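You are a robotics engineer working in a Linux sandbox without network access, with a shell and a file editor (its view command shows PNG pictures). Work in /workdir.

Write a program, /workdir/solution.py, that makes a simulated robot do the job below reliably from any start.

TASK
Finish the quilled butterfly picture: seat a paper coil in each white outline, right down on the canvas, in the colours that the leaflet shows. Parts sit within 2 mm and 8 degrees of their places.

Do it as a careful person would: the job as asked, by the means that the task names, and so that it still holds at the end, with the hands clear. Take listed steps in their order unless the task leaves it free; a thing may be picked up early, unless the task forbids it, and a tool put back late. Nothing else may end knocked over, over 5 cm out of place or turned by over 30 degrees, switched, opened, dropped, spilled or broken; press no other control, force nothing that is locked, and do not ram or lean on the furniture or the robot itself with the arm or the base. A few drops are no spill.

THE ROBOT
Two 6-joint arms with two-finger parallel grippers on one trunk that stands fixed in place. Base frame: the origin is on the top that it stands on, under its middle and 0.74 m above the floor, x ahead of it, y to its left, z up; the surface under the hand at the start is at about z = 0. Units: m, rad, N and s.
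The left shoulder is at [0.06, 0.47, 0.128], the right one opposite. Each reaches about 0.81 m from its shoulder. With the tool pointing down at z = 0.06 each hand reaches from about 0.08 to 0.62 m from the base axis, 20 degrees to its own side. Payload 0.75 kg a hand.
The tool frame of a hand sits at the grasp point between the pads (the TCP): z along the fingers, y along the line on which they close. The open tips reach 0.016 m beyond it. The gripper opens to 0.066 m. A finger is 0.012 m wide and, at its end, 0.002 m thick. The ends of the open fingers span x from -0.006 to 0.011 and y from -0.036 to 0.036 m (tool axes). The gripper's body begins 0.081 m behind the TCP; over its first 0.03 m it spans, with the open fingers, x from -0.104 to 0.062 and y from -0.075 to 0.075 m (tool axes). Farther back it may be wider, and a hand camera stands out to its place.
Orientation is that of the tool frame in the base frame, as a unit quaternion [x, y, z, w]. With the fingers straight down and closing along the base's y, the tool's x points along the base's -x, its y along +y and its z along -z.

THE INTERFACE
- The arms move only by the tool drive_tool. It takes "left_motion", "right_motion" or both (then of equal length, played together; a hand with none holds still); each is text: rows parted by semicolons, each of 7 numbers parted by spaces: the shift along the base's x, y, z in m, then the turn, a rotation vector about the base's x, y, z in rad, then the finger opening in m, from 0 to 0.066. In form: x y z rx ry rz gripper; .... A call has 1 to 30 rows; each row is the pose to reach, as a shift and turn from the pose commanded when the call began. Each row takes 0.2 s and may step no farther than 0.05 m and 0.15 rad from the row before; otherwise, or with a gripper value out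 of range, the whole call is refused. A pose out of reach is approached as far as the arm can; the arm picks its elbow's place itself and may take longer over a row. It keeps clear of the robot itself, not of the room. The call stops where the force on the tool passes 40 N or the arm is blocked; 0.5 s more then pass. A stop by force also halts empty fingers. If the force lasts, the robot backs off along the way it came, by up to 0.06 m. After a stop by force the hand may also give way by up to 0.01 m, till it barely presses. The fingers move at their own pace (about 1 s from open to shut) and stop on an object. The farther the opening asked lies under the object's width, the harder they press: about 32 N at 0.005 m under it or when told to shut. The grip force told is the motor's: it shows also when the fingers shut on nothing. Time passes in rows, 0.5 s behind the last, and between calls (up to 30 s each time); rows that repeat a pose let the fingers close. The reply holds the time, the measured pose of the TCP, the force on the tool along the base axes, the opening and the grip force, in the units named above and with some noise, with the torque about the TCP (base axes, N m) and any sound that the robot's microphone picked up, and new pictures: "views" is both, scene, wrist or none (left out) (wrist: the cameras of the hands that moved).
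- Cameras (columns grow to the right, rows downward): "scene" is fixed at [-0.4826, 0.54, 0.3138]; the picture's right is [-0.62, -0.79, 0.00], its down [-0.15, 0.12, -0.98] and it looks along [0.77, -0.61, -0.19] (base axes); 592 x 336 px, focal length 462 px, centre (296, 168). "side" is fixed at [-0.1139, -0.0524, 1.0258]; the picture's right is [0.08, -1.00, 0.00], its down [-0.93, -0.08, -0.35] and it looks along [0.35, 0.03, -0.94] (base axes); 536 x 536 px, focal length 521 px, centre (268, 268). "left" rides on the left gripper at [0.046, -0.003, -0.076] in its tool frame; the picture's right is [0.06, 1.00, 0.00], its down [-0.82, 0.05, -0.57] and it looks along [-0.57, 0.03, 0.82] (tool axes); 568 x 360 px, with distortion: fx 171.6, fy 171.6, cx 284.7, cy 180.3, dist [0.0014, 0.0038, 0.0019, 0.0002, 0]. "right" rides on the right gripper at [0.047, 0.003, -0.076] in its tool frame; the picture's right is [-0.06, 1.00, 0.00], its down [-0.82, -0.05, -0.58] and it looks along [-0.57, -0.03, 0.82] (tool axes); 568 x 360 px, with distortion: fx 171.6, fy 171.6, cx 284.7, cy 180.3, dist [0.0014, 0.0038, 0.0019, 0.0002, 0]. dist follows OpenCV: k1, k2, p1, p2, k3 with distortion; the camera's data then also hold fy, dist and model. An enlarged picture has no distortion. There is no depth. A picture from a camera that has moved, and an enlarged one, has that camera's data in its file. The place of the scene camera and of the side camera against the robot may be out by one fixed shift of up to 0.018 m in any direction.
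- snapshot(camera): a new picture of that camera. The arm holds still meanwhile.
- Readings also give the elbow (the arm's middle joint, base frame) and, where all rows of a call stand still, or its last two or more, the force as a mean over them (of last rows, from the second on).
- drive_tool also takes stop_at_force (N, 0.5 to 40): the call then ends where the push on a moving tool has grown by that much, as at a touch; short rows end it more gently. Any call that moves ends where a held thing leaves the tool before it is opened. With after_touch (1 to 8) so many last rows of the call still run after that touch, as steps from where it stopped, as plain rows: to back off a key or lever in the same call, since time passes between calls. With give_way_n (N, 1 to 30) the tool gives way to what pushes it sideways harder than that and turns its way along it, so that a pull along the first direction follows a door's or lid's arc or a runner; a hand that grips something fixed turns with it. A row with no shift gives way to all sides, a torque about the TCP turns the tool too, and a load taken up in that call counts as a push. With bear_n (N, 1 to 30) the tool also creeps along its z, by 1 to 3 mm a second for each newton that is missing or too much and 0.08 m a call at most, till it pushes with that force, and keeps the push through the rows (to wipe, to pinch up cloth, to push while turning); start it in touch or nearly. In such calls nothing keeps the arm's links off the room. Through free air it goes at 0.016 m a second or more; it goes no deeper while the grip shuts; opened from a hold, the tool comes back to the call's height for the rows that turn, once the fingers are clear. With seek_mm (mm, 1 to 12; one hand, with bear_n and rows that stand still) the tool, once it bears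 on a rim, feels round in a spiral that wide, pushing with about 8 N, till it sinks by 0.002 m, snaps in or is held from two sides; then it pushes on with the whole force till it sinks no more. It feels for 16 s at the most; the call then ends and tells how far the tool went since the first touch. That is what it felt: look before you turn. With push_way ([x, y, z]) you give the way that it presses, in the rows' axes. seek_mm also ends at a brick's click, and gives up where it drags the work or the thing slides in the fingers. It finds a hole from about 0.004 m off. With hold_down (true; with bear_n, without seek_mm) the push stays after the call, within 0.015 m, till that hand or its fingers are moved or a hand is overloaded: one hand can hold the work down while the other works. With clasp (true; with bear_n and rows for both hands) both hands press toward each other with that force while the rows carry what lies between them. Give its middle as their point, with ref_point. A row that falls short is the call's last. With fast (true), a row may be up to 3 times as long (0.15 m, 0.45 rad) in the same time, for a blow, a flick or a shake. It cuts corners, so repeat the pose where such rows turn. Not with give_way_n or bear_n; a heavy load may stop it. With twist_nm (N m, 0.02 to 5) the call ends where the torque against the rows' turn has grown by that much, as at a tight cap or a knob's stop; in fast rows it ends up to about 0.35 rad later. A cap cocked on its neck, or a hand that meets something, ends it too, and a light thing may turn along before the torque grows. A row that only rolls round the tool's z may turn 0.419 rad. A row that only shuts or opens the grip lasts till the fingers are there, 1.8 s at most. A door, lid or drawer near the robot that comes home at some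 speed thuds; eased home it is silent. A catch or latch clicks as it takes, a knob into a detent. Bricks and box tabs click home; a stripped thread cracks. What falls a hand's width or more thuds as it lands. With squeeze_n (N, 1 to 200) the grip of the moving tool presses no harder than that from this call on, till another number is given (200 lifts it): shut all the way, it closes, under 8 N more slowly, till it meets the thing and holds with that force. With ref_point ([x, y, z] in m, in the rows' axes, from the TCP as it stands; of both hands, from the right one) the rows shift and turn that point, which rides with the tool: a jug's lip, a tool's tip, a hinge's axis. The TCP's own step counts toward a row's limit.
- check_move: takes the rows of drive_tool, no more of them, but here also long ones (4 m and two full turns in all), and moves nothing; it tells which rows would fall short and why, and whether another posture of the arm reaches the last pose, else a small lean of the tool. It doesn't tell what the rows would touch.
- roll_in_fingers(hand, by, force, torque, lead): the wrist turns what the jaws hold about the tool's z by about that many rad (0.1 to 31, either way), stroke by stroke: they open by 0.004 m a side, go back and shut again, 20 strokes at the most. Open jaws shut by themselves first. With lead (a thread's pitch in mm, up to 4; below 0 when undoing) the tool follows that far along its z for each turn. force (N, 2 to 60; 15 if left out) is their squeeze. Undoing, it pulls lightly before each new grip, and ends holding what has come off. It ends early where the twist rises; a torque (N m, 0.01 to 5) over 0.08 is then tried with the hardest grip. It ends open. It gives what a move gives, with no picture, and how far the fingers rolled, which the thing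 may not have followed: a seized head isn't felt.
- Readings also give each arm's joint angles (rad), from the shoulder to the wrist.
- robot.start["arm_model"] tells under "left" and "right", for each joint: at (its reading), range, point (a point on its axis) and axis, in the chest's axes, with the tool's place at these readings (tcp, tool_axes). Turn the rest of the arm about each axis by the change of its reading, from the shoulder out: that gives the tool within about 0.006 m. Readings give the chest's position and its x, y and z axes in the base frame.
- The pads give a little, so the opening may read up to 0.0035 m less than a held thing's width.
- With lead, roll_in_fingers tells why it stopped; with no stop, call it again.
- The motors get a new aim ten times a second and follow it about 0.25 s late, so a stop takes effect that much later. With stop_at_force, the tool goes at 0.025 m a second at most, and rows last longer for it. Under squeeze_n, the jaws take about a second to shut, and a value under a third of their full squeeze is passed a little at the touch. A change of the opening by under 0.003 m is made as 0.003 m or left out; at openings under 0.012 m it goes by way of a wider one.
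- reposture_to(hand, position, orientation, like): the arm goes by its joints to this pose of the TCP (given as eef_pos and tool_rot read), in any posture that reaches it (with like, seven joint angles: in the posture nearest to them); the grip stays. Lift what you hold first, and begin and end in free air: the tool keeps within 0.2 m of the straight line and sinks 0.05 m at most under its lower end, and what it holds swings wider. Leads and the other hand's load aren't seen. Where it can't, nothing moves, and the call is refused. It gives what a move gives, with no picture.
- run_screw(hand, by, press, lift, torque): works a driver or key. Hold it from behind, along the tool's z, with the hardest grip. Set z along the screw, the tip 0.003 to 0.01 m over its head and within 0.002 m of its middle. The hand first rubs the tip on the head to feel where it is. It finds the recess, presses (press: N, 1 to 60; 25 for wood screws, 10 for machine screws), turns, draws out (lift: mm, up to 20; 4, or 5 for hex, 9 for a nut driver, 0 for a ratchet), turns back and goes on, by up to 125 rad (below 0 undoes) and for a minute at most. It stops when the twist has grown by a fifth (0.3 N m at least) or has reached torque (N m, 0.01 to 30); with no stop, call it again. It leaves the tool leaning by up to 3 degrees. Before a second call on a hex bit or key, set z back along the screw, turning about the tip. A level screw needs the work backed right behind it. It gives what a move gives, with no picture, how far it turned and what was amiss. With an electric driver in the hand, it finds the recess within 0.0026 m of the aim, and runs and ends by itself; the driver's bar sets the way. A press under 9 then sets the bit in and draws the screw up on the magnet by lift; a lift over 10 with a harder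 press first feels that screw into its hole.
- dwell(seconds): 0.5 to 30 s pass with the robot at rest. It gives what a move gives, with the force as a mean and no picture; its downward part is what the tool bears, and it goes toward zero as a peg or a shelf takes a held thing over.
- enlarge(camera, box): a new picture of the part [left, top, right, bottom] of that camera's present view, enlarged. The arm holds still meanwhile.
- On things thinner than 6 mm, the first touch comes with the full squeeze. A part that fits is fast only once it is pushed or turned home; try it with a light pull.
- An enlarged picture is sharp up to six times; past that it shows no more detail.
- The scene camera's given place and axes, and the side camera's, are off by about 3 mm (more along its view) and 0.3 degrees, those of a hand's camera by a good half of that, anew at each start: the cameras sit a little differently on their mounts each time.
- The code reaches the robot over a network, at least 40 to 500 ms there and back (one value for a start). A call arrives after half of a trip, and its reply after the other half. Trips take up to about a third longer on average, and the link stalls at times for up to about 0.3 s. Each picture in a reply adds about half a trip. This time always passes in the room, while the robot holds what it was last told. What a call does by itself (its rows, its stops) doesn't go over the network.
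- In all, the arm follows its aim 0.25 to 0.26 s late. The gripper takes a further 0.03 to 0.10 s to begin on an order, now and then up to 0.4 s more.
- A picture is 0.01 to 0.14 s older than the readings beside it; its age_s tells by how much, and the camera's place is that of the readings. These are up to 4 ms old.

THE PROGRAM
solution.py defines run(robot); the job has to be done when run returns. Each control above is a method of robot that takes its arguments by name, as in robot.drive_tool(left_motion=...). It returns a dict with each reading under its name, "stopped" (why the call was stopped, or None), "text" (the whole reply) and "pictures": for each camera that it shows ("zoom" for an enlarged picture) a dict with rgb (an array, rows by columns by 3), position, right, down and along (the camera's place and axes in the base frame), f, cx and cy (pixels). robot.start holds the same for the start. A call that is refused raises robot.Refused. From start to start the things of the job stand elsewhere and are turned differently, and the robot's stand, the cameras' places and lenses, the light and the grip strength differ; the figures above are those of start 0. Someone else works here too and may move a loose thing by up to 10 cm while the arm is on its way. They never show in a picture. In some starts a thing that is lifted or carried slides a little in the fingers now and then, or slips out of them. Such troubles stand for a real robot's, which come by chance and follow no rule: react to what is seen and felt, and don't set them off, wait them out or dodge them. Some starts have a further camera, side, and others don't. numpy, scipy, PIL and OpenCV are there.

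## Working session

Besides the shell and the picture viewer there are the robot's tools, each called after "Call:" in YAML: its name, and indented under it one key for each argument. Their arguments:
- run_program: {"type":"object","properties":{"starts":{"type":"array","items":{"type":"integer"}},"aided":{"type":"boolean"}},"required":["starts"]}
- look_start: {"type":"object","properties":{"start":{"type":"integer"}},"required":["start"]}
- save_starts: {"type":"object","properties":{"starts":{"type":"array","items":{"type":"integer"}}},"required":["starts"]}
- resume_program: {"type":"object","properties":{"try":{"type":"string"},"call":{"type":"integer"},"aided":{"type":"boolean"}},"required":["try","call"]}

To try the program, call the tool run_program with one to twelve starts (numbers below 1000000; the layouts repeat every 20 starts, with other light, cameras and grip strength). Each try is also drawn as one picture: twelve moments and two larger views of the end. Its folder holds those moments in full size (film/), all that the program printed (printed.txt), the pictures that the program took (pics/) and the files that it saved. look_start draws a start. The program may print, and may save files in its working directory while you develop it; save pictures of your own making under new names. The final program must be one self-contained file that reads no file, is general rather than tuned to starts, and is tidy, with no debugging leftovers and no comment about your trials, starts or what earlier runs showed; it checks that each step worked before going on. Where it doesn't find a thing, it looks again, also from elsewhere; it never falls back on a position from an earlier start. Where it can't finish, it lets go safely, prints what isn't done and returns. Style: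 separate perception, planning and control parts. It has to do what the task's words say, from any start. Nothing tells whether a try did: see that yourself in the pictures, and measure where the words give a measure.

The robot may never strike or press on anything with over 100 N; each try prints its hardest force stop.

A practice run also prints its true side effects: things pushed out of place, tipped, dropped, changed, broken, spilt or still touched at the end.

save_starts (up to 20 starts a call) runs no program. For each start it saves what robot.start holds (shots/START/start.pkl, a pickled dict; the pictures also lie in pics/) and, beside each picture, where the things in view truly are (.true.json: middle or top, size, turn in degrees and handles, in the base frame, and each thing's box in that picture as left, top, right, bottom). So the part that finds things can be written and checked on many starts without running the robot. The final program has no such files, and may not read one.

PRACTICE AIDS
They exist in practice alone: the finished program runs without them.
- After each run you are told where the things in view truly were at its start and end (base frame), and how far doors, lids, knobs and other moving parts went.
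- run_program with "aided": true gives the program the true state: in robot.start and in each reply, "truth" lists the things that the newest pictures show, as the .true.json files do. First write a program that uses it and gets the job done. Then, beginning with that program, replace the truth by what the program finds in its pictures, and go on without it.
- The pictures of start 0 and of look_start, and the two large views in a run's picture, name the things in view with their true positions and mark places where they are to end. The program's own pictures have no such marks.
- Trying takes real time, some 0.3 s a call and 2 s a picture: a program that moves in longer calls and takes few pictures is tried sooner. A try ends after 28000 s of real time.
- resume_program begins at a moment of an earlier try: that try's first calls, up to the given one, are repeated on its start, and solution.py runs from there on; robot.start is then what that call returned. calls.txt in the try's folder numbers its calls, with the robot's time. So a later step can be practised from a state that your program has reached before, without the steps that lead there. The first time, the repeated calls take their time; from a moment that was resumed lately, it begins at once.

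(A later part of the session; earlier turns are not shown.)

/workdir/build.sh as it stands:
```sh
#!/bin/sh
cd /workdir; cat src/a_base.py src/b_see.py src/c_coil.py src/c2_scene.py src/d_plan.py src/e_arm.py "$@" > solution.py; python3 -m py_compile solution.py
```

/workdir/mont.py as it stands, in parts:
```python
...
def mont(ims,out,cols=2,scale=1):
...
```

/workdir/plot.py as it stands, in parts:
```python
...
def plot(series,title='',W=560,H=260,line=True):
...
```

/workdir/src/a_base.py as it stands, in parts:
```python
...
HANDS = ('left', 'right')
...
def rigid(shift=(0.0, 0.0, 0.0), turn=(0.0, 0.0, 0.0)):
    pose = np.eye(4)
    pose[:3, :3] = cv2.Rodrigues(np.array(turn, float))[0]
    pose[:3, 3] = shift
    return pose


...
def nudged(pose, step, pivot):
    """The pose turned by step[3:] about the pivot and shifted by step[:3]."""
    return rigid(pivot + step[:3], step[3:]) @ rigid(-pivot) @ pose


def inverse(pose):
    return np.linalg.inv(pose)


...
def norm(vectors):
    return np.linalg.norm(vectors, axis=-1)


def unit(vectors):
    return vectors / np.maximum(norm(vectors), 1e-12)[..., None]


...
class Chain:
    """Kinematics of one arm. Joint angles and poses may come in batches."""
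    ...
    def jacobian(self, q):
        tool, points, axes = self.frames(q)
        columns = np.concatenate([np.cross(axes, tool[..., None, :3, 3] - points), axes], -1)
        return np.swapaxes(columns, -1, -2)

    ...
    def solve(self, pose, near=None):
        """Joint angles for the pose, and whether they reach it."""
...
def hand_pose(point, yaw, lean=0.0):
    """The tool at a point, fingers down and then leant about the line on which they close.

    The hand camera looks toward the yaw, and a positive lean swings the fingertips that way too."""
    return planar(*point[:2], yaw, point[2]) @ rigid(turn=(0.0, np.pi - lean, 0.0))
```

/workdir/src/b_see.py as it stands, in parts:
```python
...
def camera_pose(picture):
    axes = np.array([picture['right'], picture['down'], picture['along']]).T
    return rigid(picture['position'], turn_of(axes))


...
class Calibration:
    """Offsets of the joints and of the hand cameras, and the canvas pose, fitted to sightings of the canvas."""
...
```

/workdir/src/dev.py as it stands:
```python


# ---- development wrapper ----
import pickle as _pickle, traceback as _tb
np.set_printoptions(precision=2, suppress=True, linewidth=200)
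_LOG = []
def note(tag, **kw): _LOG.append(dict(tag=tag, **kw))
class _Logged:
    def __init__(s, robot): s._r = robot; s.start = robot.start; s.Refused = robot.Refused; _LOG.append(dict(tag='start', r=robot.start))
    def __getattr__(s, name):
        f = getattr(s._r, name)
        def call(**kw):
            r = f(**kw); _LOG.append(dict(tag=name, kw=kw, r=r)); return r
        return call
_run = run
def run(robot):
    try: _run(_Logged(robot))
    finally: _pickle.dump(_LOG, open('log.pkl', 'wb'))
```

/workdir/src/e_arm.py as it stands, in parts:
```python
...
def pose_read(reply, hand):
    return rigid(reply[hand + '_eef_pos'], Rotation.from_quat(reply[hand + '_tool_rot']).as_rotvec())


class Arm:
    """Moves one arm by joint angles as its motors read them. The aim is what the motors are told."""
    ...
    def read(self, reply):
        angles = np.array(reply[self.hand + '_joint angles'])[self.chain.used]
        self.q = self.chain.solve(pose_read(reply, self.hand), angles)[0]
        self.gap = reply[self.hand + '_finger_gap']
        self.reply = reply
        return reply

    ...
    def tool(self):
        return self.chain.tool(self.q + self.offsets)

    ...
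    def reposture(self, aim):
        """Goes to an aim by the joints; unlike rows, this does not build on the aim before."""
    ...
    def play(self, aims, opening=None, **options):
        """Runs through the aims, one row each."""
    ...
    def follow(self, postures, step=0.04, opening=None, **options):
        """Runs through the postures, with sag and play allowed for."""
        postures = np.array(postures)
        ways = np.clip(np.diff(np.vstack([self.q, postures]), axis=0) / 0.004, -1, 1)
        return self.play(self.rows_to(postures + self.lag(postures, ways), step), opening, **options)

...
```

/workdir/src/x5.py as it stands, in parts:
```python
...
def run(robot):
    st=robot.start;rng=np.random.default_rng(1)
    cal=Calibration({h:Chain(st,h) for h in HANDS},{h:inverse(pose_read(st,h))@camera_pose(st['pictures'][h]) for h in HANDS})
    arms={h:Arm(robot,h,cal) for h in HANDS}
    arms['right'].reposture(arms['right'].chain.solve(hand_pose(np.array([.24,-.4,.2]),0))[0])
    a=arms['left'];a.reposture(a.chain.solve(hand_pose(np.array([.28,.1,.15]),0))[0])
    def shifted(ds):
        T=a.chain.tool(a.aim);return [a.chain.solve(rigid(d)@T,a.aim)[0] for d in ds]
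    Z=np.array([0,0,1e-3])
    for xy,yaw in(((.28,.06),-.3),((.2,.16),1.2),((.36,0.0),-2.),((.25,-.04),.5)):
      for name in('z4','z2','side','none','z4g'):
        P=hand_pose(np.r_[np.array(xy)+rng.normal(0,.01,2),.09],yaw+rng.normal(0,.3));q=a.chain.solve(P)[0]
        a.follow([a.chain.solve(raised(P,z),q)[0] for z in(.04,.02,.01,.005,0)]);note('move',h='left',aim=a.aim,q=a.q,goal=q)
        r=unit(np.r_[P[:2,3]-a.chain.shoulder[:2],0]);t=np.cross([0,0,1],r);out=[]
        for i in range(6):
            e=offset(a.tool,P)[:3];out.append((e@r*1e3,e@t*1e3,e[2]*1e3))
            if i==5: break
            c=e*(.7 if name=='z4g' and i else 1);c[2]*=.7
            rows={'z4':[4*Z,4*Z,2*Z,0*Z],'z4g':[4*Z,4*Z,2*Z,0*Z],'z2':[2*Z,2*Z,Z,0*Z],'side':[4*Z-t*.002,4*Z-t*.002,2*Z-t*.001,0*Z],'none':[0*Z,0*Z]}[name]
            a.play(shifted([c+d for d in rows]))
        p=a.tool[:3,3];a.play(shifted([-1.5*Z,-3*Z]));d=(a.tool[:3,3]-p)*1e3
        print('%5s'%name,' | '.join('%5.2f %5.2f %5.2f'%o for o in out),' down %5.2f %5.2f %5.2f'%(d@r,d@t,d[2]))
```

```bash
cd /workdir && cat > src/x6.py <<'E'

U=np.array([1e3,1e3,1e3,57.3,57.3,57.3])
E1=np.eye(6)[1]
def run(robot):
    st=robot.start;rng=np.random.default_rng(1)
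    cal=Calibration({h:Chain(st,h) for h in HANDS},{h:inverse(pose_read(st,h))@camera_pose(st['pictures'][h]) for h in HANDS})
    arms={h:Arm(robot,h,cal) for h in HANDS}
    arms['right'].reposture(arms['right'].chain.solve(hand_pose(np.array([.24,-.4,.2]),0))[0])
    a=arms['left'];a.reposture(a.chain.solve(hand_pose(np.array([.28,.1,.15]),0))[0])
    foot=rigid((0,0,.024))
    def miss(P):
        q=a.q.copy();goal=(P@foot)[:3,3]
        for _ in range(3):
            p=(a.chain.tool(q)@foot)[:3,3];q[1]+=(goal[2]-p[2])/a.chain.jacobian(q)[2,1]
        return (goal-(a.chain.tool(q)@foot)[:3,3])[:2],q[1]-a.q[1]
    for xy,yaw in(((.28,.06),-.3),((.2,.16),1.2),((.36,0.0),-2.),((.25,-.04),.5)):
      for name in('j3','j0','j3','j0','j3same'):
        P=hand_pose(np.r_[np.array(xy)+rng.normal(0,.01,2),.055],yaw+rng.normal(0,.3));q=a.chain.solve(P)[0]
        Jm=a.chain.jacobian(q);lever=-Jm[2,1];Jf=Jm[:3]+np.cross(Jm[3:].T,[0,0,-.024]).T
        a.follow([q-E1*z/lever for z in(.04,.02,.013,.008)]);note('move',h='left',aim=a.aim,q=a.q,goal=q-E1*.008/lever)
        r=unit(np.r_[P[:2,3]-a.chain.shoulder[:2]]);t=r[::-1]*(-1,1);out=[];use=[0 if name=='j0' else 3,4];side=np.zeros(2)
        for i in range(7):
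            e,dq1=miss(P);out.append('%5.2f %5.2f %4.1f'%(e@r*1e3,e@t*1e3,dq1*lever*1e3))
            if i==6 or (i and norm(e)<.00025): break
            d=np.linalg.solve(Jf[:2,use],e);d*=np.abs(np.array([e@t,e@r]))>.00012
            aim=a.aim.copy();s=np.sign(d);play=np.array([.0015 if name=='j0' else .0025,.004])
            aim[use]+=d+.5*play*np.where(s==0,0,s-side)*(name!='j3same');side=np.where(s==0,side,s)
            a.play([aim-E1*.01,aim])
        res=[]
        for k in range(2):
            e,dq1=miss(P);aim=a.aim+E1*(dq1+.002 if k==0 else .01)
            a.play([(aim+a.aim)/2,aim] if k==0 else [aim]);e,dq1=miss(P);res.append('%5.2f %5.2f %4.1f'%(e@r*1e3,e@t*1e3,dq1*lever*1e3))
        print('%6s'%name,' => '.join(res),' || ',' | '.join(out))
E
./build.sh src/x6.py src/dev.py
```

```text
(no output)
```

Call:
run_program:
  starts: [3,19]

```text
start 3: the program ran to its end; ended at 186 s after 167 calls; force stops 0; side effects: none; picture: runs/017_start3/film.png
truly, at the start (base frame, m): round coil middle [0.183, 0.195, 0.008], turned -7.0 degrees; petal coil middle [0.402, 0.251, 0.008], turned 3.0 degrees; petal coil middle [0.296, 0.334, 0.008], turned -133.0 degrees; petal coil middle [0.25, -0.192, 0.008], turned 91.0 degrees; petal coil middle [0.098, 0.188, 0.008], turned 58.0 degrees; petal coil middle [0.198, -0.271, 0.008], turned -69.0 degrees; petal coil middle [0.482, 0.113, 0.008], turned 85.0 degrees; leaf coil middle [0.47, -0.23, 0.008], turned -143.0 degrees; leaf coil middle [0.403, -0.388, 0.008], turned 130.0 degrees; wing coil middle [0.367, -0.172, 0.008], turned 161.0 degrees; wing coil middle [0.099, -0.22, 0.008], turned 34.0 degrees; outlined canvas middle [0.28, 0.02, 0.011], turned -90.0 degrees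; leaflet middle [0.621, -0.04, 0.133], turned -90.0 degrees; dye tub middle [0.71, 0.32, 0.027], turned -105.0 degrees
truly, at the end (base frame, m): round coil middle [0.273, 0.227, 0.008], turned -8.0 degrees; petal coil middle [0.402, 0.251, 0.008], turned 3.0 degrees; petal coil middle [0.296, 0.334, 0.008], turned -133.0 degrees; petal coil middle [0.25, -0.192, 0.008], turned 91.0 degrees; petal coil middle [0.098, 0.188, 0.008], turned 58.0 degrees; petal coil middle [0.198, -0.271, 0.008], turned -69.0 degrees; petal coil middle [0.482, 0.113, 0.008], turned 85.0 degrees; leaf coil middle [0.47, -0.23, 0.008], turned -143.0 degrees; leaf coil middle [0.403, -0.388, 0.008], turned 130.0 degrees; wing coil middle [0.367, -0.172, 0.008], turned 161.0 degrees; wing coil middle [0.099, -0.22, 0.008], turned 34.0 degrees; outlined canvas middle [0.28, 0.02, 0.011], turned -90.0 degrees; leaflet middle [0.621, -0.04, 0.133], turned -90.0 degrees
.03  9.2 |  0.59  0.21  8.8 |  0.45 -0.07  8.7 | -0.61 -0.16  8.8 |  0.48 -0.11  6.5 | -0.64  0.59  6.4
    j3 -0.19  0.84  0.2 => -0.32  0.64 -2.5  ||  -1.36 -1.39  8.7 | -0.39  0.56  8.4 |  0.77  0.38  8.3 | -0.55  0.76  8.1 |  0.18  0.43  7.9 |  0.35 -0.73  7.9 | -0.12 -0.06  7.4
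    j0  1.65  0.27 -0.1 =>  1.62  0.36 -3.0  ||  -1.16 -0.59  9.9 | -0.29  0.36  8.5 | -0.08  0.32  8.4 | -0.04  0.28  8.2 |  0.30 -0.59  8.4 | -0.81 -0.76  8.1 |  0.44 -0.44  8.1
    j3 -0.16 -0.61  0.3 => -0.72 -0.59 -3.2  ||  -0.25  0.15  9.7 | -0.13 -0.31  9.0 |  0.38  0.20  8.5 | -0.64 -0.95  8.5 | -0.34  0.83  8.3 |  0.37  0.44  7.5 |  0.06 -0.80  7.4
    j0  0.04  0.64  0.0 =>  0.10  0.78 -3.9  ||   1.13  0.23  7.9 | -0.62  0.45  7.6 | -0.48 -0.22  7.6 | -0.09  0.11  7.7
j3same  0.60 -0.48  0.0 =>  0.41 -0.08 -3.8  ||  -2.77  2.05 11.0 | -0.45 -0.36  9.7 |  0.24 -0.73  9.6 |  0.52 -0.26  9.4 |  0.03 -0.09  8.5
    j3  0.34  0.33  2.3 =>  0.46  0.34  1.1  ||   0.71  1.10  7.5 | -0.69 -1.18  7.3 |  0.16  0.76  7.1 | -1.77 -0.35  3.5 |  0.16 -0.09  2.6
    j0  1.04  0.68  2.2 =>  1.65  0.38 -6.1  ||  -1.30  1.33 11.4 |  0.96 -0.10  9.1 | -1.39 -0.24  7.6 |  2.50 -0.49  7.6 | -0.76 -0.44  8.0 | -0.66  0.28  6.8 |  0.31  0.79  6.0
    j3  0.65 -0.06  2.2 =>  0.29 -0.26 -3.0  ||  -0.01  0.50  9.5 | -0.92 -0.16  9.7 |  0.09  0.53  7.8 |  0.85 -0.15  4.6 |  0.39 -0.12  4.3 | -0.54  0.01  6.6 | -0.29  0.02  4.2
    j0 -1.94  1.19  4.2 => -1.69  1.11 -5.5  ||   0.18  1.45  8.0 | -0.70 -1.42  5.0 |  1.09 -1.77  5.1 | -0.42 -0.35  6.7 | -0.99  0.21  7.6 |  1.36 -0.11  6.9 | -1.62  0.20  6.2
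j3same -1.38  0.39  0.0 => -0.34  0.83 -7.9  ||   0.35  0.63  6.8 |  0.54 -0.10  7.3 | -1.61 -0.05  7.1 |  0.52 -0.54  7.7 |  0.53 -0.27  7.6 |  0.58  0.09  8.0 | -1.12  0.24  8.0
    j3  0.18  0.34  1.3 =>  0.39  0.35 -3.4  ||  -0.50 -0.07  8.7 | -0.64  0.12  7.4 |  0.55  0.44  6.5 | -0.74  0.11  6.5 |  1.19  0.16  7.2 | -1.13 -0.64  9.3 | -0.10  0.14  7.1
    j0 -0.42 -0.06  3.2 => -0.47 -0.12 -2.2  ||   0.16  0.92  8.6 | -0.21 -0.23  8.4 |  0.33  0.06  6.6 | -1.38 -0.24  7.9 | -0.57 -0.48  6.9 |  0.71  0.03  6.4 |  0.47 -0.26  6.2
    j3  0.09 -0.60  0.0 =>  0.60 -0.49 -7.7  ||  -0.55 -0.08  8.5 | -0.16 -0.06  8.3
    j0 -0.78 -0.52  1.7 => -0.48 -0.50 -6.6  ||  -1.42  0.65 11.1 |  1.26  0.76  7.7 |  0.09  0.17  6.8
j3same  0.31  0.09  3.8 =>  0.62 -0.07 -5.0  ||   0.01 -0.46  8.9 |  0.21 -0.16  6.6 | -0.03 -0.37  6.9 | -0.26  0.26  6.7 |  0.37  0.60  8.0 | -0.94 -0.23  6.8 |  0.31  0.39  6.4

start 19: the program ran to its end; ended at 202 s after 168 calls; force stops 0; side effects: none; picture: runs/017_start19/film.png
truly, at the start (base frame, m): round coil middle [0.182, 0.151, 0.008], turned 103.0 degrees; petal coil middle [0.342, 0.345, 0.008], turned -54.0 degrees; petal coil middle [0.154, 0.25, 0.008], turned -95.0 degrees; petal coil middle [0.049, -0.148, 0.008], turned -37.0 degrees; petal coil middle [0.316, 0.275, 0.008], turned -60.0 degrees; petal coil middle [0.251, -0.316, 0.008], turned 108.0 degrees; petal coil middle [0.4, 0.069, 0.008], turned -23.0 degrees; leaf coil middle [0.352, -0.262, 0.008], turned 60.0 degrees; leaf coil middle [0.497, -0.264, 0.008], turned 33.0 degrees; wing coil middle [0.289, -0.238, 0.008], turned -23.0 degrees; wing coil middle [0.07, -0.3, 0.008], turned 103.0 degrees; outlined canvas middle [0.23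, -0.03, 0.011], turned -90.0 degrees; leaflet middle [0.567, -0.004, 0.133], turned -89.0 degrees; dye tub middle [0.66, 0.27, 0.027], turned -105.0 degrees; quilling class sign middle [0.63, 0.42, 0.036], turned -74.0 degrees
truly, at the end (base frame, m): round coil middle [0.182, 0.151, 0.008], turned 103.0 degrees; petal coil middle [0.342, 0.345, 0.008], turned -54.0 degrees; petal coil middle [0.154, 0.25, 0.008], turned -95.0 degrees; petal coil middle [0.049, -0.148, 0.008], turned -37.0 degrees; petal coil middle [0.316, 0.275, 0.008], turned -60.0 degrees; petal coil middle [0.251, -0.316, 0.008], turned 108.0 degrees; petal coil middle [0.4, 0.069, 0.008], turned -23.0 degrees; leaf coil middle [0.352, -0.262, 0.008], turned 60.0 degrees; leaf coil middle [0.497, -0.264, 0.008], turned 33.0 degrees; wing coil middle [0.289, -0.238, 0.008], turned -23.0 degrees; wing coil middle [0.07, -0.3, 0.008], turned 103.0 degrees; outlined canvas middle [0.23, -0.03, 0.011], turned -90.0 degrees; leaflet middle [0.567, -0.004, 0.133], turned -89.0 degrees; ribbon reel middle [0.575, -0.59, 0.011], turned -90.0 degrees; varnish tub middle [0.63, -0.49, 0.04], turned -90.0 degrees; ribbon reel middle [0.65, -0.39, 0.011], turned -90.0 degrees
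.17  8.9 | -0.09  0.44  8.6 |  0.46  0.53  8.5 |  0.22 -0.72  7.9 |  0.15  0.00  7.8
    j3 -0.24  0.67  0.0 => -0.52  0.91 -2.1  ||  -1.86  0.45 10.7 |  0.40  0.30 10.2 | -0.56 -1.04  9.8 |  0.31  0.66  9.7 |  0.03 -0.56  8.8 | -0.03 -0.37  8.6 | -0.06  0.26  8.4
    j0  0.86 -0.42  0.0 =>  0.09 -0.48 -3.0  ||  -1.37 -1.35  9.3 | -1.01  1.21  9.2 |  0.42  1.01  9.2 | -0.19  0.27  8.9 |  1.54 -0.23  8.6 | -0.50 -0.70  8.7 |  0.82 -0.65  8.3
    j3 -1.34  1.50  1.5 => -1.24  1.13 -2.7  ||  -0.51 -0.94  9.7 |  0.46  0.90  7.7 | -0.76 -0.38  7.9 | -0.27 -0.68  7.9 | -0.05  1.51  7.8 |  1.30 -1.04  7.9 | -1.80 -0.13  7.5
    j0 -1.05 -0.68  0.5 => -1.70 -0.53 -2.9  ||   1.60 -0.93  7.7 | -0.23 -0.32  7.5 |  0.43 -0.32  6.7 | -0.84  1.15  6.9 | -0.33  0.60  6.7 |  0.72 -0.28  6.9 | -0.47 -0.96  6.9
j3same -0.07  0.39  0.3 =>  0.31  0.34 -2.5  ||  -2.62 -1.00 10.5 | -0.11  0.08  9.5
    j3 -1.16 -0.46  3.5 => -0.07 -0.70 -2.1  ||  -0.12  0.44 11.0 |  0.16  0.23  8.8 |  0.38 -0.45  7.8 | -0.31  0.09  7.6 | -0.32  0.22  6.5 |  0.44  0.02  8.1 | -0.42 -0.15  3.3
    j0  1.29 -0.92  0.6 =>  1.11 -0.70 -3.5  ||   0.68  0.60  9.6 | -1.18 -0.08  8.8 |  0.01 -0.07  8.0
    j3  0.31 -0.19  3.2 =>  0.36 -0.30 -3.9  ||   1.02 -0.13  9.7 | -0.91  0.46  7.7 | -0.45  0.63  6.0 | -0.36  0.17  5.1 |  0.83 -0.30  6.2 | -0.96 -0.17  7.7 |  1.43 -0.10  8.5
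    j0  2.27 -0.25  3.4 =>  3.22 -0.31 -3.5  ||  -1.09  0.02  9.8 |  1.12  0.02  8.2 | -1.00  0.03  7.7 |  0.82  0.08  7.1 | -0.98 -0.07 10.2 | -0.54 -0.12  9.3 |  1.43  0.09  5.8
j3same  0.21  0.14 -2.2 =>  0.29  0.29 -7.1  ||   0.28 -0.02 12.1 |  0.03 -0.94  8.9 | -0.12 -0.07  8.3
    j3 -1.94  0.61  1.0 => -1.76  0.58 -3.8  ||  -0.34  0.29 10.4 |  0.31  0.30  7.9 | -1.52 -0.35  6.6 |  1.66  0.16  6.4 | -0.16 -0.70  6.2 |  0.42 -0.04  6.4 | -1.66  0.50  8.4
    j0  0.50  0.23  0.3 =>  1.33 -0.01 -4.9  ||   0.02 -0.62  8.9 | -0.30 -0.45  7.8 |  0.61  0.29  7.7 | -0.44 -0.10  7.1 | -0.33  0.28  8.5 | -0.64  0.26  8.3 | -0.34  0.15  8.1
    j3  0.77  0.09  1.2 =>  0.99  0.19 -4.0  ||  -1.23  0.80 10.2 |  0.55 -0.89  8.8 |  0.36 -0.14  8.0 | -0.25  0.21  7.8 |  1.92  0.38  7.8 | -1.54  0.09  7.9 |  0.82 -0.06  7.5
    j0 -1.05 -0.04 -2.0 => -1.06  0.05 -5.3  ||   1.14  0.35  8.2 | -1.43 -0.07  8.6 |  0.77 -0.09  7.9 |  0.12 -1.00  7.8 |  0.23 -0.04  7.6
j3same  0.73  1.56  0.2 =>  0.16  1.43 -1.8  ||  -1.41 -0.60 10.6 |  0.41 -0.54  8.6 |  0.53  1.74  8.7 |  0.62  0.32 10.1 |  0.15 -1.13  9.5 | -1.23 -0.66  8.5 |  0.04 -0.15  7.4
```

```bash
cd /workdir && cat runs/017_start3/printed.txt; echo; cat runs/017_start19/printed.txt
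```

```text
    j3 -0.65 -0.07  1.0 => -0.91  0.29 -4.1  ||  -1.07 -0.21  8.5 |  0.17 -0.49  7.1 |  0.43  0.13  6.9 |  0.35  0.23  7.4 | -0.37  0.45  7.2 |  0.22 -0.21  7.4 | -0.76 -0.01  7.4
    j0  0.00  0.35  2.4 =>  0.17  0.04 -2.4  ||  -2.15 -1.62  8.4 | -0.49 -0.08  7.4 |  1.13  0.28  6.1 |  0.76  0.47  6.0 | -0.32  0.14  6.0 |  0.13  0.06  5.9
    j3 -0.51 -0.99  2.1 => -0.36 -0.70 -3.0  ||  -0.75  1.04  7.9 | -0.83 -0.12  7.8 | -0.05 -0.26  7.8 |  0.60 -0.24  7.6 | -1.27  0.12  7.2 |  0.68  0.14  7.2 | -0.26 -0.79  7.0
    j0 -0.55 -0.27 -0.9 => -1.20  0.08 -3.8  ||   0.27  0.46  9.5 | -1.07  0.19  8.0 |  1.91  0.12  6.8 | -0.25 -0.31  7.2 | -0.90 -0.34  7.2 |  0.56 -0.39  6.9 |  0.37 -0.16  7.0
j3same -0.67  0.38  2.5 => -0.64  0.53 -2.4  ||  -1.51 -0.88  9.6 | -0.20  1.03  9.2 |  0.59  0.21  8.8 |  0.45 -0.07  8.7 | -0.61 -0.16  8.8 |  0.48 -0.11  6.5 | -0.64  0.59  6.4
    j3 -0.19  0.84  0.2 => -0.32  0.64 -2.5  ||  -1.36 -1.39  8.7 | -0.39  0.56  8.4 |  0.77  0.38  8.3 | -0.55  0.76  8.1 |  0.18  0.43  7.9 |  0.35 -0.73  7.9 | -0.12 -0.06  7.4
    j0  1.65  0.27 -0.1 =>  1.62  0.36 -3.0  ||  -1.16 -0.59  9.9 | -0.29  0.36  8.5 | -0.08  0.32  8.4 | -0.04  0.28  8.2 |  0.30 -0.59  8.4 | -0.81 -0.76  8.1 |  0.44 -0.44  8.1
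    j3 -0.16 -0.61  0.3 => -0.72 -0.59 -3.2  ||  -0.25  0.15  9.7 | -0.13 -0.31  9.0 |  0.38  0.20  8.5 | -0.64 -0.95  8.5 | -0.34  0.83  8.3 |  0.37  0.44  7.5 |  0.06 -0.80  7.4
    j0  0.04  0.64  0.0 =>  0.10  0.78 -3.9  ||   1.13  0.23  7.9 | -0.62  0.45  7.6 | -0.48 -0.22  7.6 | -0.09  0.11  7.7
j3same  0.60 -0.48  0.0 =>  0.41 -0.08 -3.8  ||  -2.77  2.05 11.0 | -0.45 -0.36  9.7 |  0.24 -0.73  9.6 |  0.52 -0.26  9.4 |  0.03 -0.09  8.5
    j3  0.34  0.33  2.3 =>  0.46  0.34  1.1  ||   0.71  1.10  7.5 | -0.69 -1.18  7.3 |  0.16  0.76  7.1 | -1.77 -0.35  3.5 |  0.16 -0.09  2.6
    j0  1.04  0.68  2.2 =>  1.65  0.38 -6.1  ||  -1.30  1.33 11.4 |  0.96 -0.10  9.1 | -1.39 -0.24  7.6 |  2.50 -0.49  7.6 | -0.76 -0.44  8.0 | -0.66  0.28  6.8 |  0.31  0.79  6.0
    j3  0.65 -0.06  2.2 =>  0.29 -0.26 -3.0  ||  -0.01  0.50  9.5 | -0.92 -0.16  9.7 |  0.09  0.53  7.8 |  0.85 -0.15  4.6 |  0.39 -0.12  4.3 | -0.54  0.01  6.6 | -0.29  0.02  4.2
    j0 -1.94  1.19  4.2 => -1.69  1.11 -5.5  ||   0.18  1.45  8.0 | -0.70 -1.42  5.0 |  1.09 -1.77  5.1 | -0.42 -0.35  6.7 | -0.99  0.21  7.6 |  1.36 -0.11  6.9 | -1.62  0.20  6.2
j3same -1.38  0.39  0.0 => -0.34  0.83 -7.9  ||   0.35  0.63  6.8 |  0.54 -0.10  7.3 | -1.61 -0.05  7.1 |  0.52 -0.54  7.7 |  0.53 -0.27  7.6 |  0.58  0.09  8.0 | -1.12  0.24  8.0
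    j3  0.18  0.34  1.3 =>  0.39  0.35 -3.4  ||  -0.50 -0.07  8.7 | -0.64  0.12  7.4 |  0.55  0.44  6.5 | -0.74  0.11  6.5 |  1.19  0.16  7.2 | -1.13 -0.64  9.3 | -0.10  0.14  7.1
    j0 -0.42 -0.06  3.2 => -0.47 -0.12 -2.2  ||   0.16  0.92  8.6 | -0.21 -0.23  8.4 |  0.33  0.06  6.6 | -1.38 -0.24  7.9 | -0.57 -0.48  6.9 |  0.71  0.03  6.4 |  0.47 -0.26  6.2
    j3  0.09 -0.60  0.0 =>  0.60 -0.49 -7.7  ||  -0.55 -0.08  8.5 | -0.16 -0.06  8.3
    j0 -0.78 -0.52  1.7 => -0.48 -0.50 -6.6  ||  -1.42  0.65 11.1 |  1.26  0.76  7.7 |  0.09  0.17  6.8
j3same  0.31  0.09  3.8 =>  0.62 -0.07 -5.0  ||   0.01 -0.46  8.9 |  0.21 -0.16  6.6 | -0.03 -0.37  6.9 | -0.26  0.26  6.7 |  0.37  0.60  8.0 | -0.94 -0.23  6.8 |  0.31  0.39  6.4

    j3  0.67 -0.69  0.8 =>  0.88 -0.76 -3.4  ||  -1.23  0.40 10.7 | -0.05 -0.93  9.4 |  1.25  1.01  9.2 | -0.78 -1.09  8.8 |  0.32  0.82  8.5 | -0.95  0.44  8.4 |  0.36 -0.88  8.4
    j0 -0.28  0.15 -0.1 => -0.07  0.22 -2.4  ||  -1.53  0.31 10.2 | -0.35  0.24  9.6 |  1.14  0.27  9.3 | -0.87 -0.11  9.0 |  0.41 -0.34  8.4 | -0.08  0.34  8.1 | -0.20 -0.75  7.8
    j3  0.06  0.08  1.2 =>  0.36  0.22 -3.8  ||  -0.39 -0.86  8.9 | -0.28  0.23  9.0 | -0.10  0.33  8.8 |  0.00 -0.69  8.1 |  0.20  0.19  7.8 | -0.38  0.10  7.7 |  0.34  0.32  7.6
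    j0 -0.24  0.32  0.7 =>  0.12  0.07 -5.8  ||   1.27  0.21  7.1 | -1.43 -0.18  8.1 | -1.11 -0.09  8.0 |  1.26 -0.10  7.9 |  0.48 -0.29  8.0 | -0.66 -0.28  8.0 |  0.09 -0.07  8.0
j3same  0.14 -0.05  1.5 =>  0.26  0.05 -2.3  ||  -0.93 -0.67  9.7 | -0.68  0.17  8.9 | -0.09  0.44  8.6 |  0.46  0.53  8.5 |  0.22 -0.72  7.9 |  0.15  0.00  7.8
    j3 -0.24  0.67  0.0 => -0.52  0.91 -2.1  ||  -1.86  0.45 10.7 |  0.40  0.30 10.2 | -0.56 -1.04  9.8 |  0.31  0.66  9.7 |  0.03 -0.56  8.8 | -0.03 -0.37  8.6 | -0.06  0.26  8.4
    j0  0.86 -0.42  0.0 =>  0.09 -0.48 -3.0  ||  -1.37 -1.35  9.3 | -1.01  1.21  9.2 |  0.42  1.01  9.2 | -0.19  0.27  8.9 |  1.54 -0.23  8.6 | -0.50 -0.70  8.7 |  0.82 -0.65  8.3
    j3 -1.34  1.50  1.5 => -1.24  1.13 -2.7  ||  -0.51 -0.94  9.7 |  0.46  0.90  7.7 | -0.76 -0.38  7.9 | -0.27 -0.68  7.9 | -0.05  1.51  7.8 |  1.30 -1.04  7.9 | -1.80 -0.13  7.5
    j0 -1.05 -0.68  0.5 => -1.70 -0.53 -2.9  ||   1.60 -0.93  7.7 | -0.23 -0.32  7.5 |  0.43 -0.32  6.7 | -0.84  1.15  6.9 | -0.33  0.60  6.7 |  0.72 -0.28  6.9 | -0.47 -0.96  6.9
j3same -0.07  0.39  0.3 =>  0.31  0.34 -2.5  ||  -2.62 -1.00 10.5 | -0.11  0.08  9.5
    j3 -1.16 -0.46  3.5 => -0.07 -0.70 -2.1  ||  -0.12  0.44 11.0 |  0.16  0.23  8.8 |  0.38 -0.45  7.8 | -0.31  0.09  7.6 | -0.32  0.22  6.5 |  0.44  0.02  8.1 | -0.42 -0.15  3.3
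    j0  1.29 -0.92  0.6 =>  1.11 -0.70 -3.5  ||   0.68  0.60  9.6 | -1.18 -0.08  8.8 |  0.01 -0.07  8.0
    j3  0.31 -0.19  3.2 =>  0.36 -0.30 -3.9  ||   1.02 -0.13  9.7 | -0.91  0.46  7.7 | -0.45  0.63  6.0 | -0.36  0.17  5.1 |  0.83 -0.30  6.2 | -0.96 -0.17  7.7 |  1.43 -0.10  8.5
    j0  2.27 -0.25  3.4 =>  3.22 -0.31 -3.5  ||  -1.09  0.02  9.8 |  1.12  0.02  8.2 | -1.00  0.03  7.7 |  0.82  0.08  7.1 | -0.98 -0.07 10.2 | -0.54 -0.12  9.3 |  1.43  0.09  5.8
j3same  0.21  0.14 -2.2 =>  0.29  0.29 -7.1  ||   0.28 -0.02 12.1 |  0.03 -0.94  8.9 | -0.12 -0.07  8.3
    j3 -1.94  0.61  1.0 => -1.76  0.58 -3.8  ||  -0.34  0.29 10.4 |  0.31  0.30  7.9 | -1.52 -0.35  6.6 |  1.66  0.16  6.4 | -0.16 -0.70  6.2 |  0.42 -0.04  6.4 | -1.66  0.50  8.4
    j0  0.50  0.23  0.3 =>  1.33 -0.01 -4.9  ||   0.02 -0.62  8.9 | -0.30 -0.45  7.8 |  0.61  0.29  7.7 | -0.44 -0.10  7.1 | -0.33  0.28  8.5 | -0.64  0.26  8.3 | -0.34  0.15  8.1
    j3  0.77  0.09  1.2 =>  0.99  0.19 -4.0  ||  -1.23  0.80 10.2 |  0.55 -0.89  8.8 |  0.36 -0.14  8.0 | -0.25  0.21  7.8 |  1.92  0.38  7.8 | -1.54  0.09  7.9 |  0.82 -0.06  7.5
    j0 -1.05 -0.04 -2.0 => -1.06  0.05 -5.3  ||   1.14  0.35  8.2 | -1.43 -0.07  8.6 |  0.77 -0.09  7.9 |  0.12 -1.00  7.8 |  0.23 -0.04  7.6
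j3same  0.73  1.56  0.2 =>  0.16  1.43 -1.8  ||  -1.41 -0.60 10.6 |  0.41 -0.54  8.6 |  0.53  1.74  8.7 |  0.62  0.32 10.1 |  0.15 -1.13  9.5 | -1.23 -0.66  8.5 |  0.04 -0.15  7.4
```

```bash
cd /workdir && cat > hy.py <<'E'
import pickle,sys,numpy as np
exec(open('src/a_base.py').read())
np.set_printoptions(precision=2,suppress=True,linewidth=220)
def load(run,h='left'):
    L=pickle.load(open(run+'/log.pkl','rb'));ch=Chain(L[0]['r'],h);cmd=None;out=[]
    for e in L:
        if 'kw' not in e: continue
        kw=e['kw'];r=e['r'];small=False
        if e['tag']=='reposture_to' and kw['hand']==h: cmd=rigid(kw['position'],Rotation.from_quat(kw['orientation']).as_rotvec())
        elif h+'_motion' in kw and e['tag']=='drive_tool':
            row=np.array(kw[h+'_motion'].split(';')[-1].split(),float);cmd=nudged(cmd,row[:6],cmd[:3,3]);small=norm(row[3:6])<.03
        else: continue
        out.append((cmd,np.array(r[h+'_joint angles'])[ch.used],small,np.array(r[h+'_ft_torque'])))
    return ch,out
def ortho(M):
    u,_,v=np.linalg.svd(M);return u@v
def gs(a,b,order):
    a=unit(a);b=unit(b-a*(a@b));c=np.cross(a,b);M=np.zeros((3,3));M[:,order[0]]=a;M[:,order[1]]=b;k=3-sum(order);M[:,k]=c
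    if np.linalg.det(M)<0:M[:,k]*=-1
    return M
H={'none':lambda R:R,'quat2':lambda R:Rotation.from_quat(Rotation.from_matrix(R).as_quat().round(2)).as_matrix(),
 'mat2':lambda R:ortho(R.round(2)),'rv2':lambda R:Rotation.from_rotvec(Rotation.from_matrix(R).as_rotvec().round(2)).as_matrix(),
 'eul2':lambda R:Rotation.from_euler('xyz',Rotation.from_matrix(R).as_euler('xyz').round(2)).as_matrix(),
 'euldeg':lambda R:Rotation.from_euler('xyz',Rotation.from_matrix(R).as_euler('xyz',degrees=True).round(0),degrees=True).as_matrix()}
for o in((2,0),(2,1),(0,1),(0,2),(1,0),(1,2)): H['gs%d%d'%o]=lambda R,o=o:gs(R[:,o[0]].round(2),R[:,o[1]].round(2),o)
if __name__=='__main__':
  for run in sys.argv[1:]:
    ch,D=load(run)
    for name,f in H.items():
        A=[];Q=[];S=[]
        for cmd,q,small,t in D:
            c=cmd.copy();c[:3,:3]=f(c[:3,:3]);A.append(ch.solve(c,q)[0]);Q.append(q);S.append(small)
        A,Q,S=map(np.array,(A,Q,S));dA=np.diff(A,axis=0)[S[1:]];dQ=np.diff(Q,axis=0)[S[1:]]
        print(run,'%7s'%name,(dA-dQ).std(0)*1e3,[round(np.corrcoef(dA[:,j],dQ[:,j])[0,1],2) for j in range(6)])
E
python3 hy.py runs/017_start3 runs/017_start19
```

```text
runs/017_start3    none [1.07 3.03 2.99 2.01 4.01 1.79] [np.float64(0.49), np.float64(0.89), np.float64(0.12), np.float64(0.71), np.float64(0.7), np.float64(-0.12)]
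runs/017_start3   quat2 [ 2.76  8.03 14.71  6.16 15.44  7.78] [np.float64(0.24), np.float64(0.6), np.float64(0.11), np.float64(0.23), np.float64(0.41), np.float64(0.06)]
runs/017_start3    mat2 [1.74 4.02 5.07 3.87 6.39 3.74] [np.float64(0.27), np.float64(0.84), np.float64(0.23), np.float64(0.35), np.float64(0.6), np.float64(-0.05)]
runs/017_start3     rv2 [1.78 4.19 6.16 3.95 7.1  3.9 ] [np.float64(0.28), np.float64(0.8), np.float64(-0.18), np.float64(0.37), np.float64(0.4), np.float64(0.06)]
runs/017_start3    eul2 [2.11 5.14 7.19 4.82 8.29 4.33] [np.float64(0.21), np.float64(0.75), np.float64(0.05), np.float64(0.29), np.float64(0.41), np.float64(0.07)]
runs/017_start3  euldeg [ 2.64  7.54 12.57  6.23 13.62  5.99] [np.float64(0.19), np.float64(0.64), np.float64(-0.03), np.float64(0.15), np.float64(0.23), np.float64(0.02)]
runs/017_start3    gs20 [2.32 4.84 6.46 5.2  7.76 4.67] [np.float64(0.17), np.float64(0.8), np.float64(0.46), np.float64(0.3), np.float64(0.62), np.float64(0.0)]
runs/017_start3    gs21 [2.32 4.84 6.46 5.2  7.76 5.01] [np.float64(0.17), np.float64(0.8), np.float64(0.46), np.float64(0.3), np.float64(0.62), np.float64(-0.02)]
runs/017_start3    gs01 [2.09 4.97 7.9  4.96 8.54 4.4 ] [np.float64(0.26), np.float64(0.77), np.float64(-0.15), np.float64(0.24), np.float64(0.37), np.float64(-0.06)]
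runs/017_start3    gs02 [2.18 4.87 6.65 5.13 7.41 4.29] [np.float64(0.23), np.float64(0.79), np.float64(0.43), np.float64(0.23), np.float64(0.64), np.float64(-0.01)]
runs/017_start3    gs10 [2.09 4.97 7.9  4.96 8.54 4.41] [np.float64(0.26), np.float64(0.77), np.float64(-0.15), np.float64(0.24), np.float64(0.37), np.float64(-0.09)]
runs/017_start3    gs12 [2.3  4.73 7.27 5.15 8.57 4.92] [np.float64(0.19), np.float64(0.79), np.float64(-0.14), np.float64(0.3), np.float64(0.37), np.float64(-0.07)]
runs/017_start19    none [1.15 2.9  3.54 2.48 4.02 1.22] [np.float64(0.49), np.float64(0.91), np.float64(0.08), np.float64(0.68), np.float64(0.71), np.float64(0.16)]
runs/017_start19   quat2 [ 3.09  9.52 16.58  6.15 17.07  7.14] [np.float64(-0.14), np.float64(0.52), np.float64(0.06), np.float64(0.29), np.float64(0.39), np.float64(-0.27)]
runs/017_start19    mat2 [1.46 3.68 6.21 3.35 6.63 3.07] [np.float64(0.5), np.float64(0.84), np.float64(-0.04), np.float64(0.53), np.float64(0.49), np.float64(0.07)]
runs/017_start19     rv2 [1.84 4.3  7.58 3.99 7.4  3.68] [np.float64(0.22), np.float64(0.81), np.float64(-0.22), np.float64(0.57), np.float64(0.53), np.float64(-0.02)]
runs/017_start19    eul2 [2.05 4.76 7.53 4.86 8.32 4.19] [np.float64(0.24), np.float64(0.79), np.float64(-0.08), np.float64(0.44), np.float64(0.42), np.float64(0.03)]
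runs/017_start19  euldeg [ 2.5   8.48 14.35  5.23 15.31  6.76] [np.float64(0.26), np.float64(0.56), np.float64(-0.09), np.float64(0.32), np.float64(0.24), np.float64(0.04)]
runs/017_start19    gs20 [1.84 4.23 7.8  4.55 8.03 3.9 ] [np.float64(0.45), np.float64(0.79), np.float64(-0.06), np.float64(0.36), np.float64(0.45), np.float64(0.16)]
runs/017_start19    gs21 [1.84 4.23 7.8  4.55 8.03 3.89] [np.float64(0.45), np.float64(0.79), np.float64(-0.06), np.float64(0.36), np.float64(0.45), np.float64(0.23)]
runs/017_start19    gs01 [2.19 4.48 7.17 5.02 7.81 4.5 ] [np.float64(0.3), np.float64(0.8), np.float64(-0.0), np.float64(0.41), np.float64(0.38), np.float64(-0.11)]
runs/017_start19    gs02 [2.03 4.68 8.27 4.91 8.22 3.92] [np.float64(0.36), np.float64(0.77), np.float64(-0.09), np.float64(0.37), np.float64(0.43), np.float64(0.13)]
runs/017_start19    gs10 [2.19 4.48 7.17 5.02 7.81 4.39] [np.float64(0.3), np.float64(0.8), np.float64(-0.0), np.float64(0.41), np.float64(0.38), np.float64(-0.05)]
runs/017_start19    gs12 [1.96 4.21 7.04 4.35 8.12 4.42] [np.float64(0.4), np.float64(0.81), np.float64(0.03), np.float64(0.43), np.float64(0.38), np.float64(-0.01)]
```

```bash
cd /workdir && cat > src/x7.py <<'E'

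def run(robot):
    st=robot.start
    cal=Calibration({h:Chain(st,h) for h in HANDS},{h:inverse(pose_read(st,h))@camera_pose(st['pictures'][h]) for h in HANDS})
    arms={h:Arm(robot,h,cal) for h in HANDS}
    arms['right'].reposture(arms['right'].chain.solve(hand_pose(np.array([.24,-.4,.2]),0))[0])
    a=arms['left']
    for yaw,lean in((0,0),(-.7,.2)):
        P=hand_pose(np.array([.28,.14,.15]),yaw,lean)
        for ax in range(3):
            w=np.eye(3)[ax];a.reposture(a.chain.solve(nudged(P,np.r_[0,0,0,-.05*w],P[:3,3]))[0])
            for k in range(36):
                T=nudged(P,np.r_[0,0,0,(-.027+k*.0015)*w],P[:3,3]);a.play([a.chain.solve(T,a.aim)[0]])
                note('s',yaw=yaw,ax=ax,T=T,aim=a.aim,r=a.reply)
E
./build.sh src/x7.py src/dev.py
```

```text
(no output)
```

Call:
run_program:
  starts: [3]

```text
start 3: the program ran to its end; ended at 173 s after 223 calls; force stops 0; side effects: none; picture: runs/018_start3/film.png
truly, at the start (base frame, m): round coil middle [0.183, 0.195, 0.008], turned -7.0 degrees; petal coil middle [0.402, 0.251, 0.008], turned 3.0 degrees; petal coil middle [0.296, 0.334, 0.008], turned -133.0 degrees; petal coil middle [0.25, -0.192, 0.008], turned 91.0 degrees; petal coil middle [0.098, 0.188, 0.008], turned 58.0 degrees; petal coil middle [0.198, -0.271, 0.008], turned -69.0 degrees; petal coil middle [0.482, 0.113, 0.008], turned 85.0 degrees; leaf coil middle [0.47, -0.23, 0.008], turned -143.0 degrees; leaf coil middle [0.403, -0.388, 0.008], turned 130.0 degrees; wing coil middle [0.367, -0.172, 0.008], turned 161.0 degrees; wing coil middle [0.099, -0.22, 0.008], turned 34.0 degrees; outlined canvas middle [0.28, 0.02, 0.011], turned -90.0 degrees; leaflet middle [0.621, -0.04, 0.133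], turned -90.0 degrees; dye tub middle [0.71, 0.32, 0.027], turned -105.0 degrees
truly, at the end (base frame, m): round coil middle [0.183, 0.195, 0.008], turned -7.0 degrees; petal coil middle [0.402, 0.251, 0.008], turned 3.0 degrees; petal coil middle [0.296, 0.334, 0.008], turned -133.0 degrees; petal coil middle [0.25, -0.192, 0.008], turned 91.0 degrees; petal coil middle [0.098, 0.188, 0.008], turned 58.0 degrees; petal coil middle [0.198, -0.271, 0.008], turned -69.0 degrees; petal coil middle [0.482, 0.113, 0.008], turned 85.0 degrees; leaf coil middle [0.47, -0.23, 0.008], turned -143.0 degrees; leaf coil middle [0.403, -0.388, 0.008], turned 130.0 degrees; wing coil middle [0.367, -0.172, 0.008], turned 161.0 degrees; wing coil middle [0.099, -0.22, 0.008], turned 34.0 degrees; outlined canvas middle [0.28, 0.02, 0.011], turned -90.0 degrees; leaflet middle [0.621, -0.04, 0.133], turned -90.0 degrees
```

```bash
cd /workdir && cat > an7.py <<'E'
import pickle,sys,numpy as np
from plot import plot;from mont import mont
exec(open('src/a_base.py').read())
L=pickle.load(open(sys.argv[1]+'/log.pkl','rb'));ch=Chain(L[0]['r'],'left');ims=[]
for yaw in(0,-.7):
  for ax in range(3):
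    E=[e for e in L if e['tag']=='s' and e['yaw']==yaw and e['ax']==ax];x=-27+1.5*np.arange(len(E))
    Q=np.array([e['r']['left_joint angles'] for e in E])[:,ch.used];A=np.array([e['aim'] for e in E]);T=np.array([e['r']['left_ft_torque'] for e in E])
    ims.append(plot([(x,(Q[:,k]-Q[0,k])*1e3) for k in range(6)],f'{yaw} {ax} q r g b o m c',W=520,H=260))
    ims.append(plot([(x,(A[:,k]-A[0,k])*1e3) for k in range(6)],f'aim',W=520,H=260))
    ims.append(plot([(x,T[:,k]) for k in range(3)],f'torque',W=520,H=260))
mont(ims,'v/a.png',3)
E
python3 an7.py runs/018_start3
```

```text
(no output)
```

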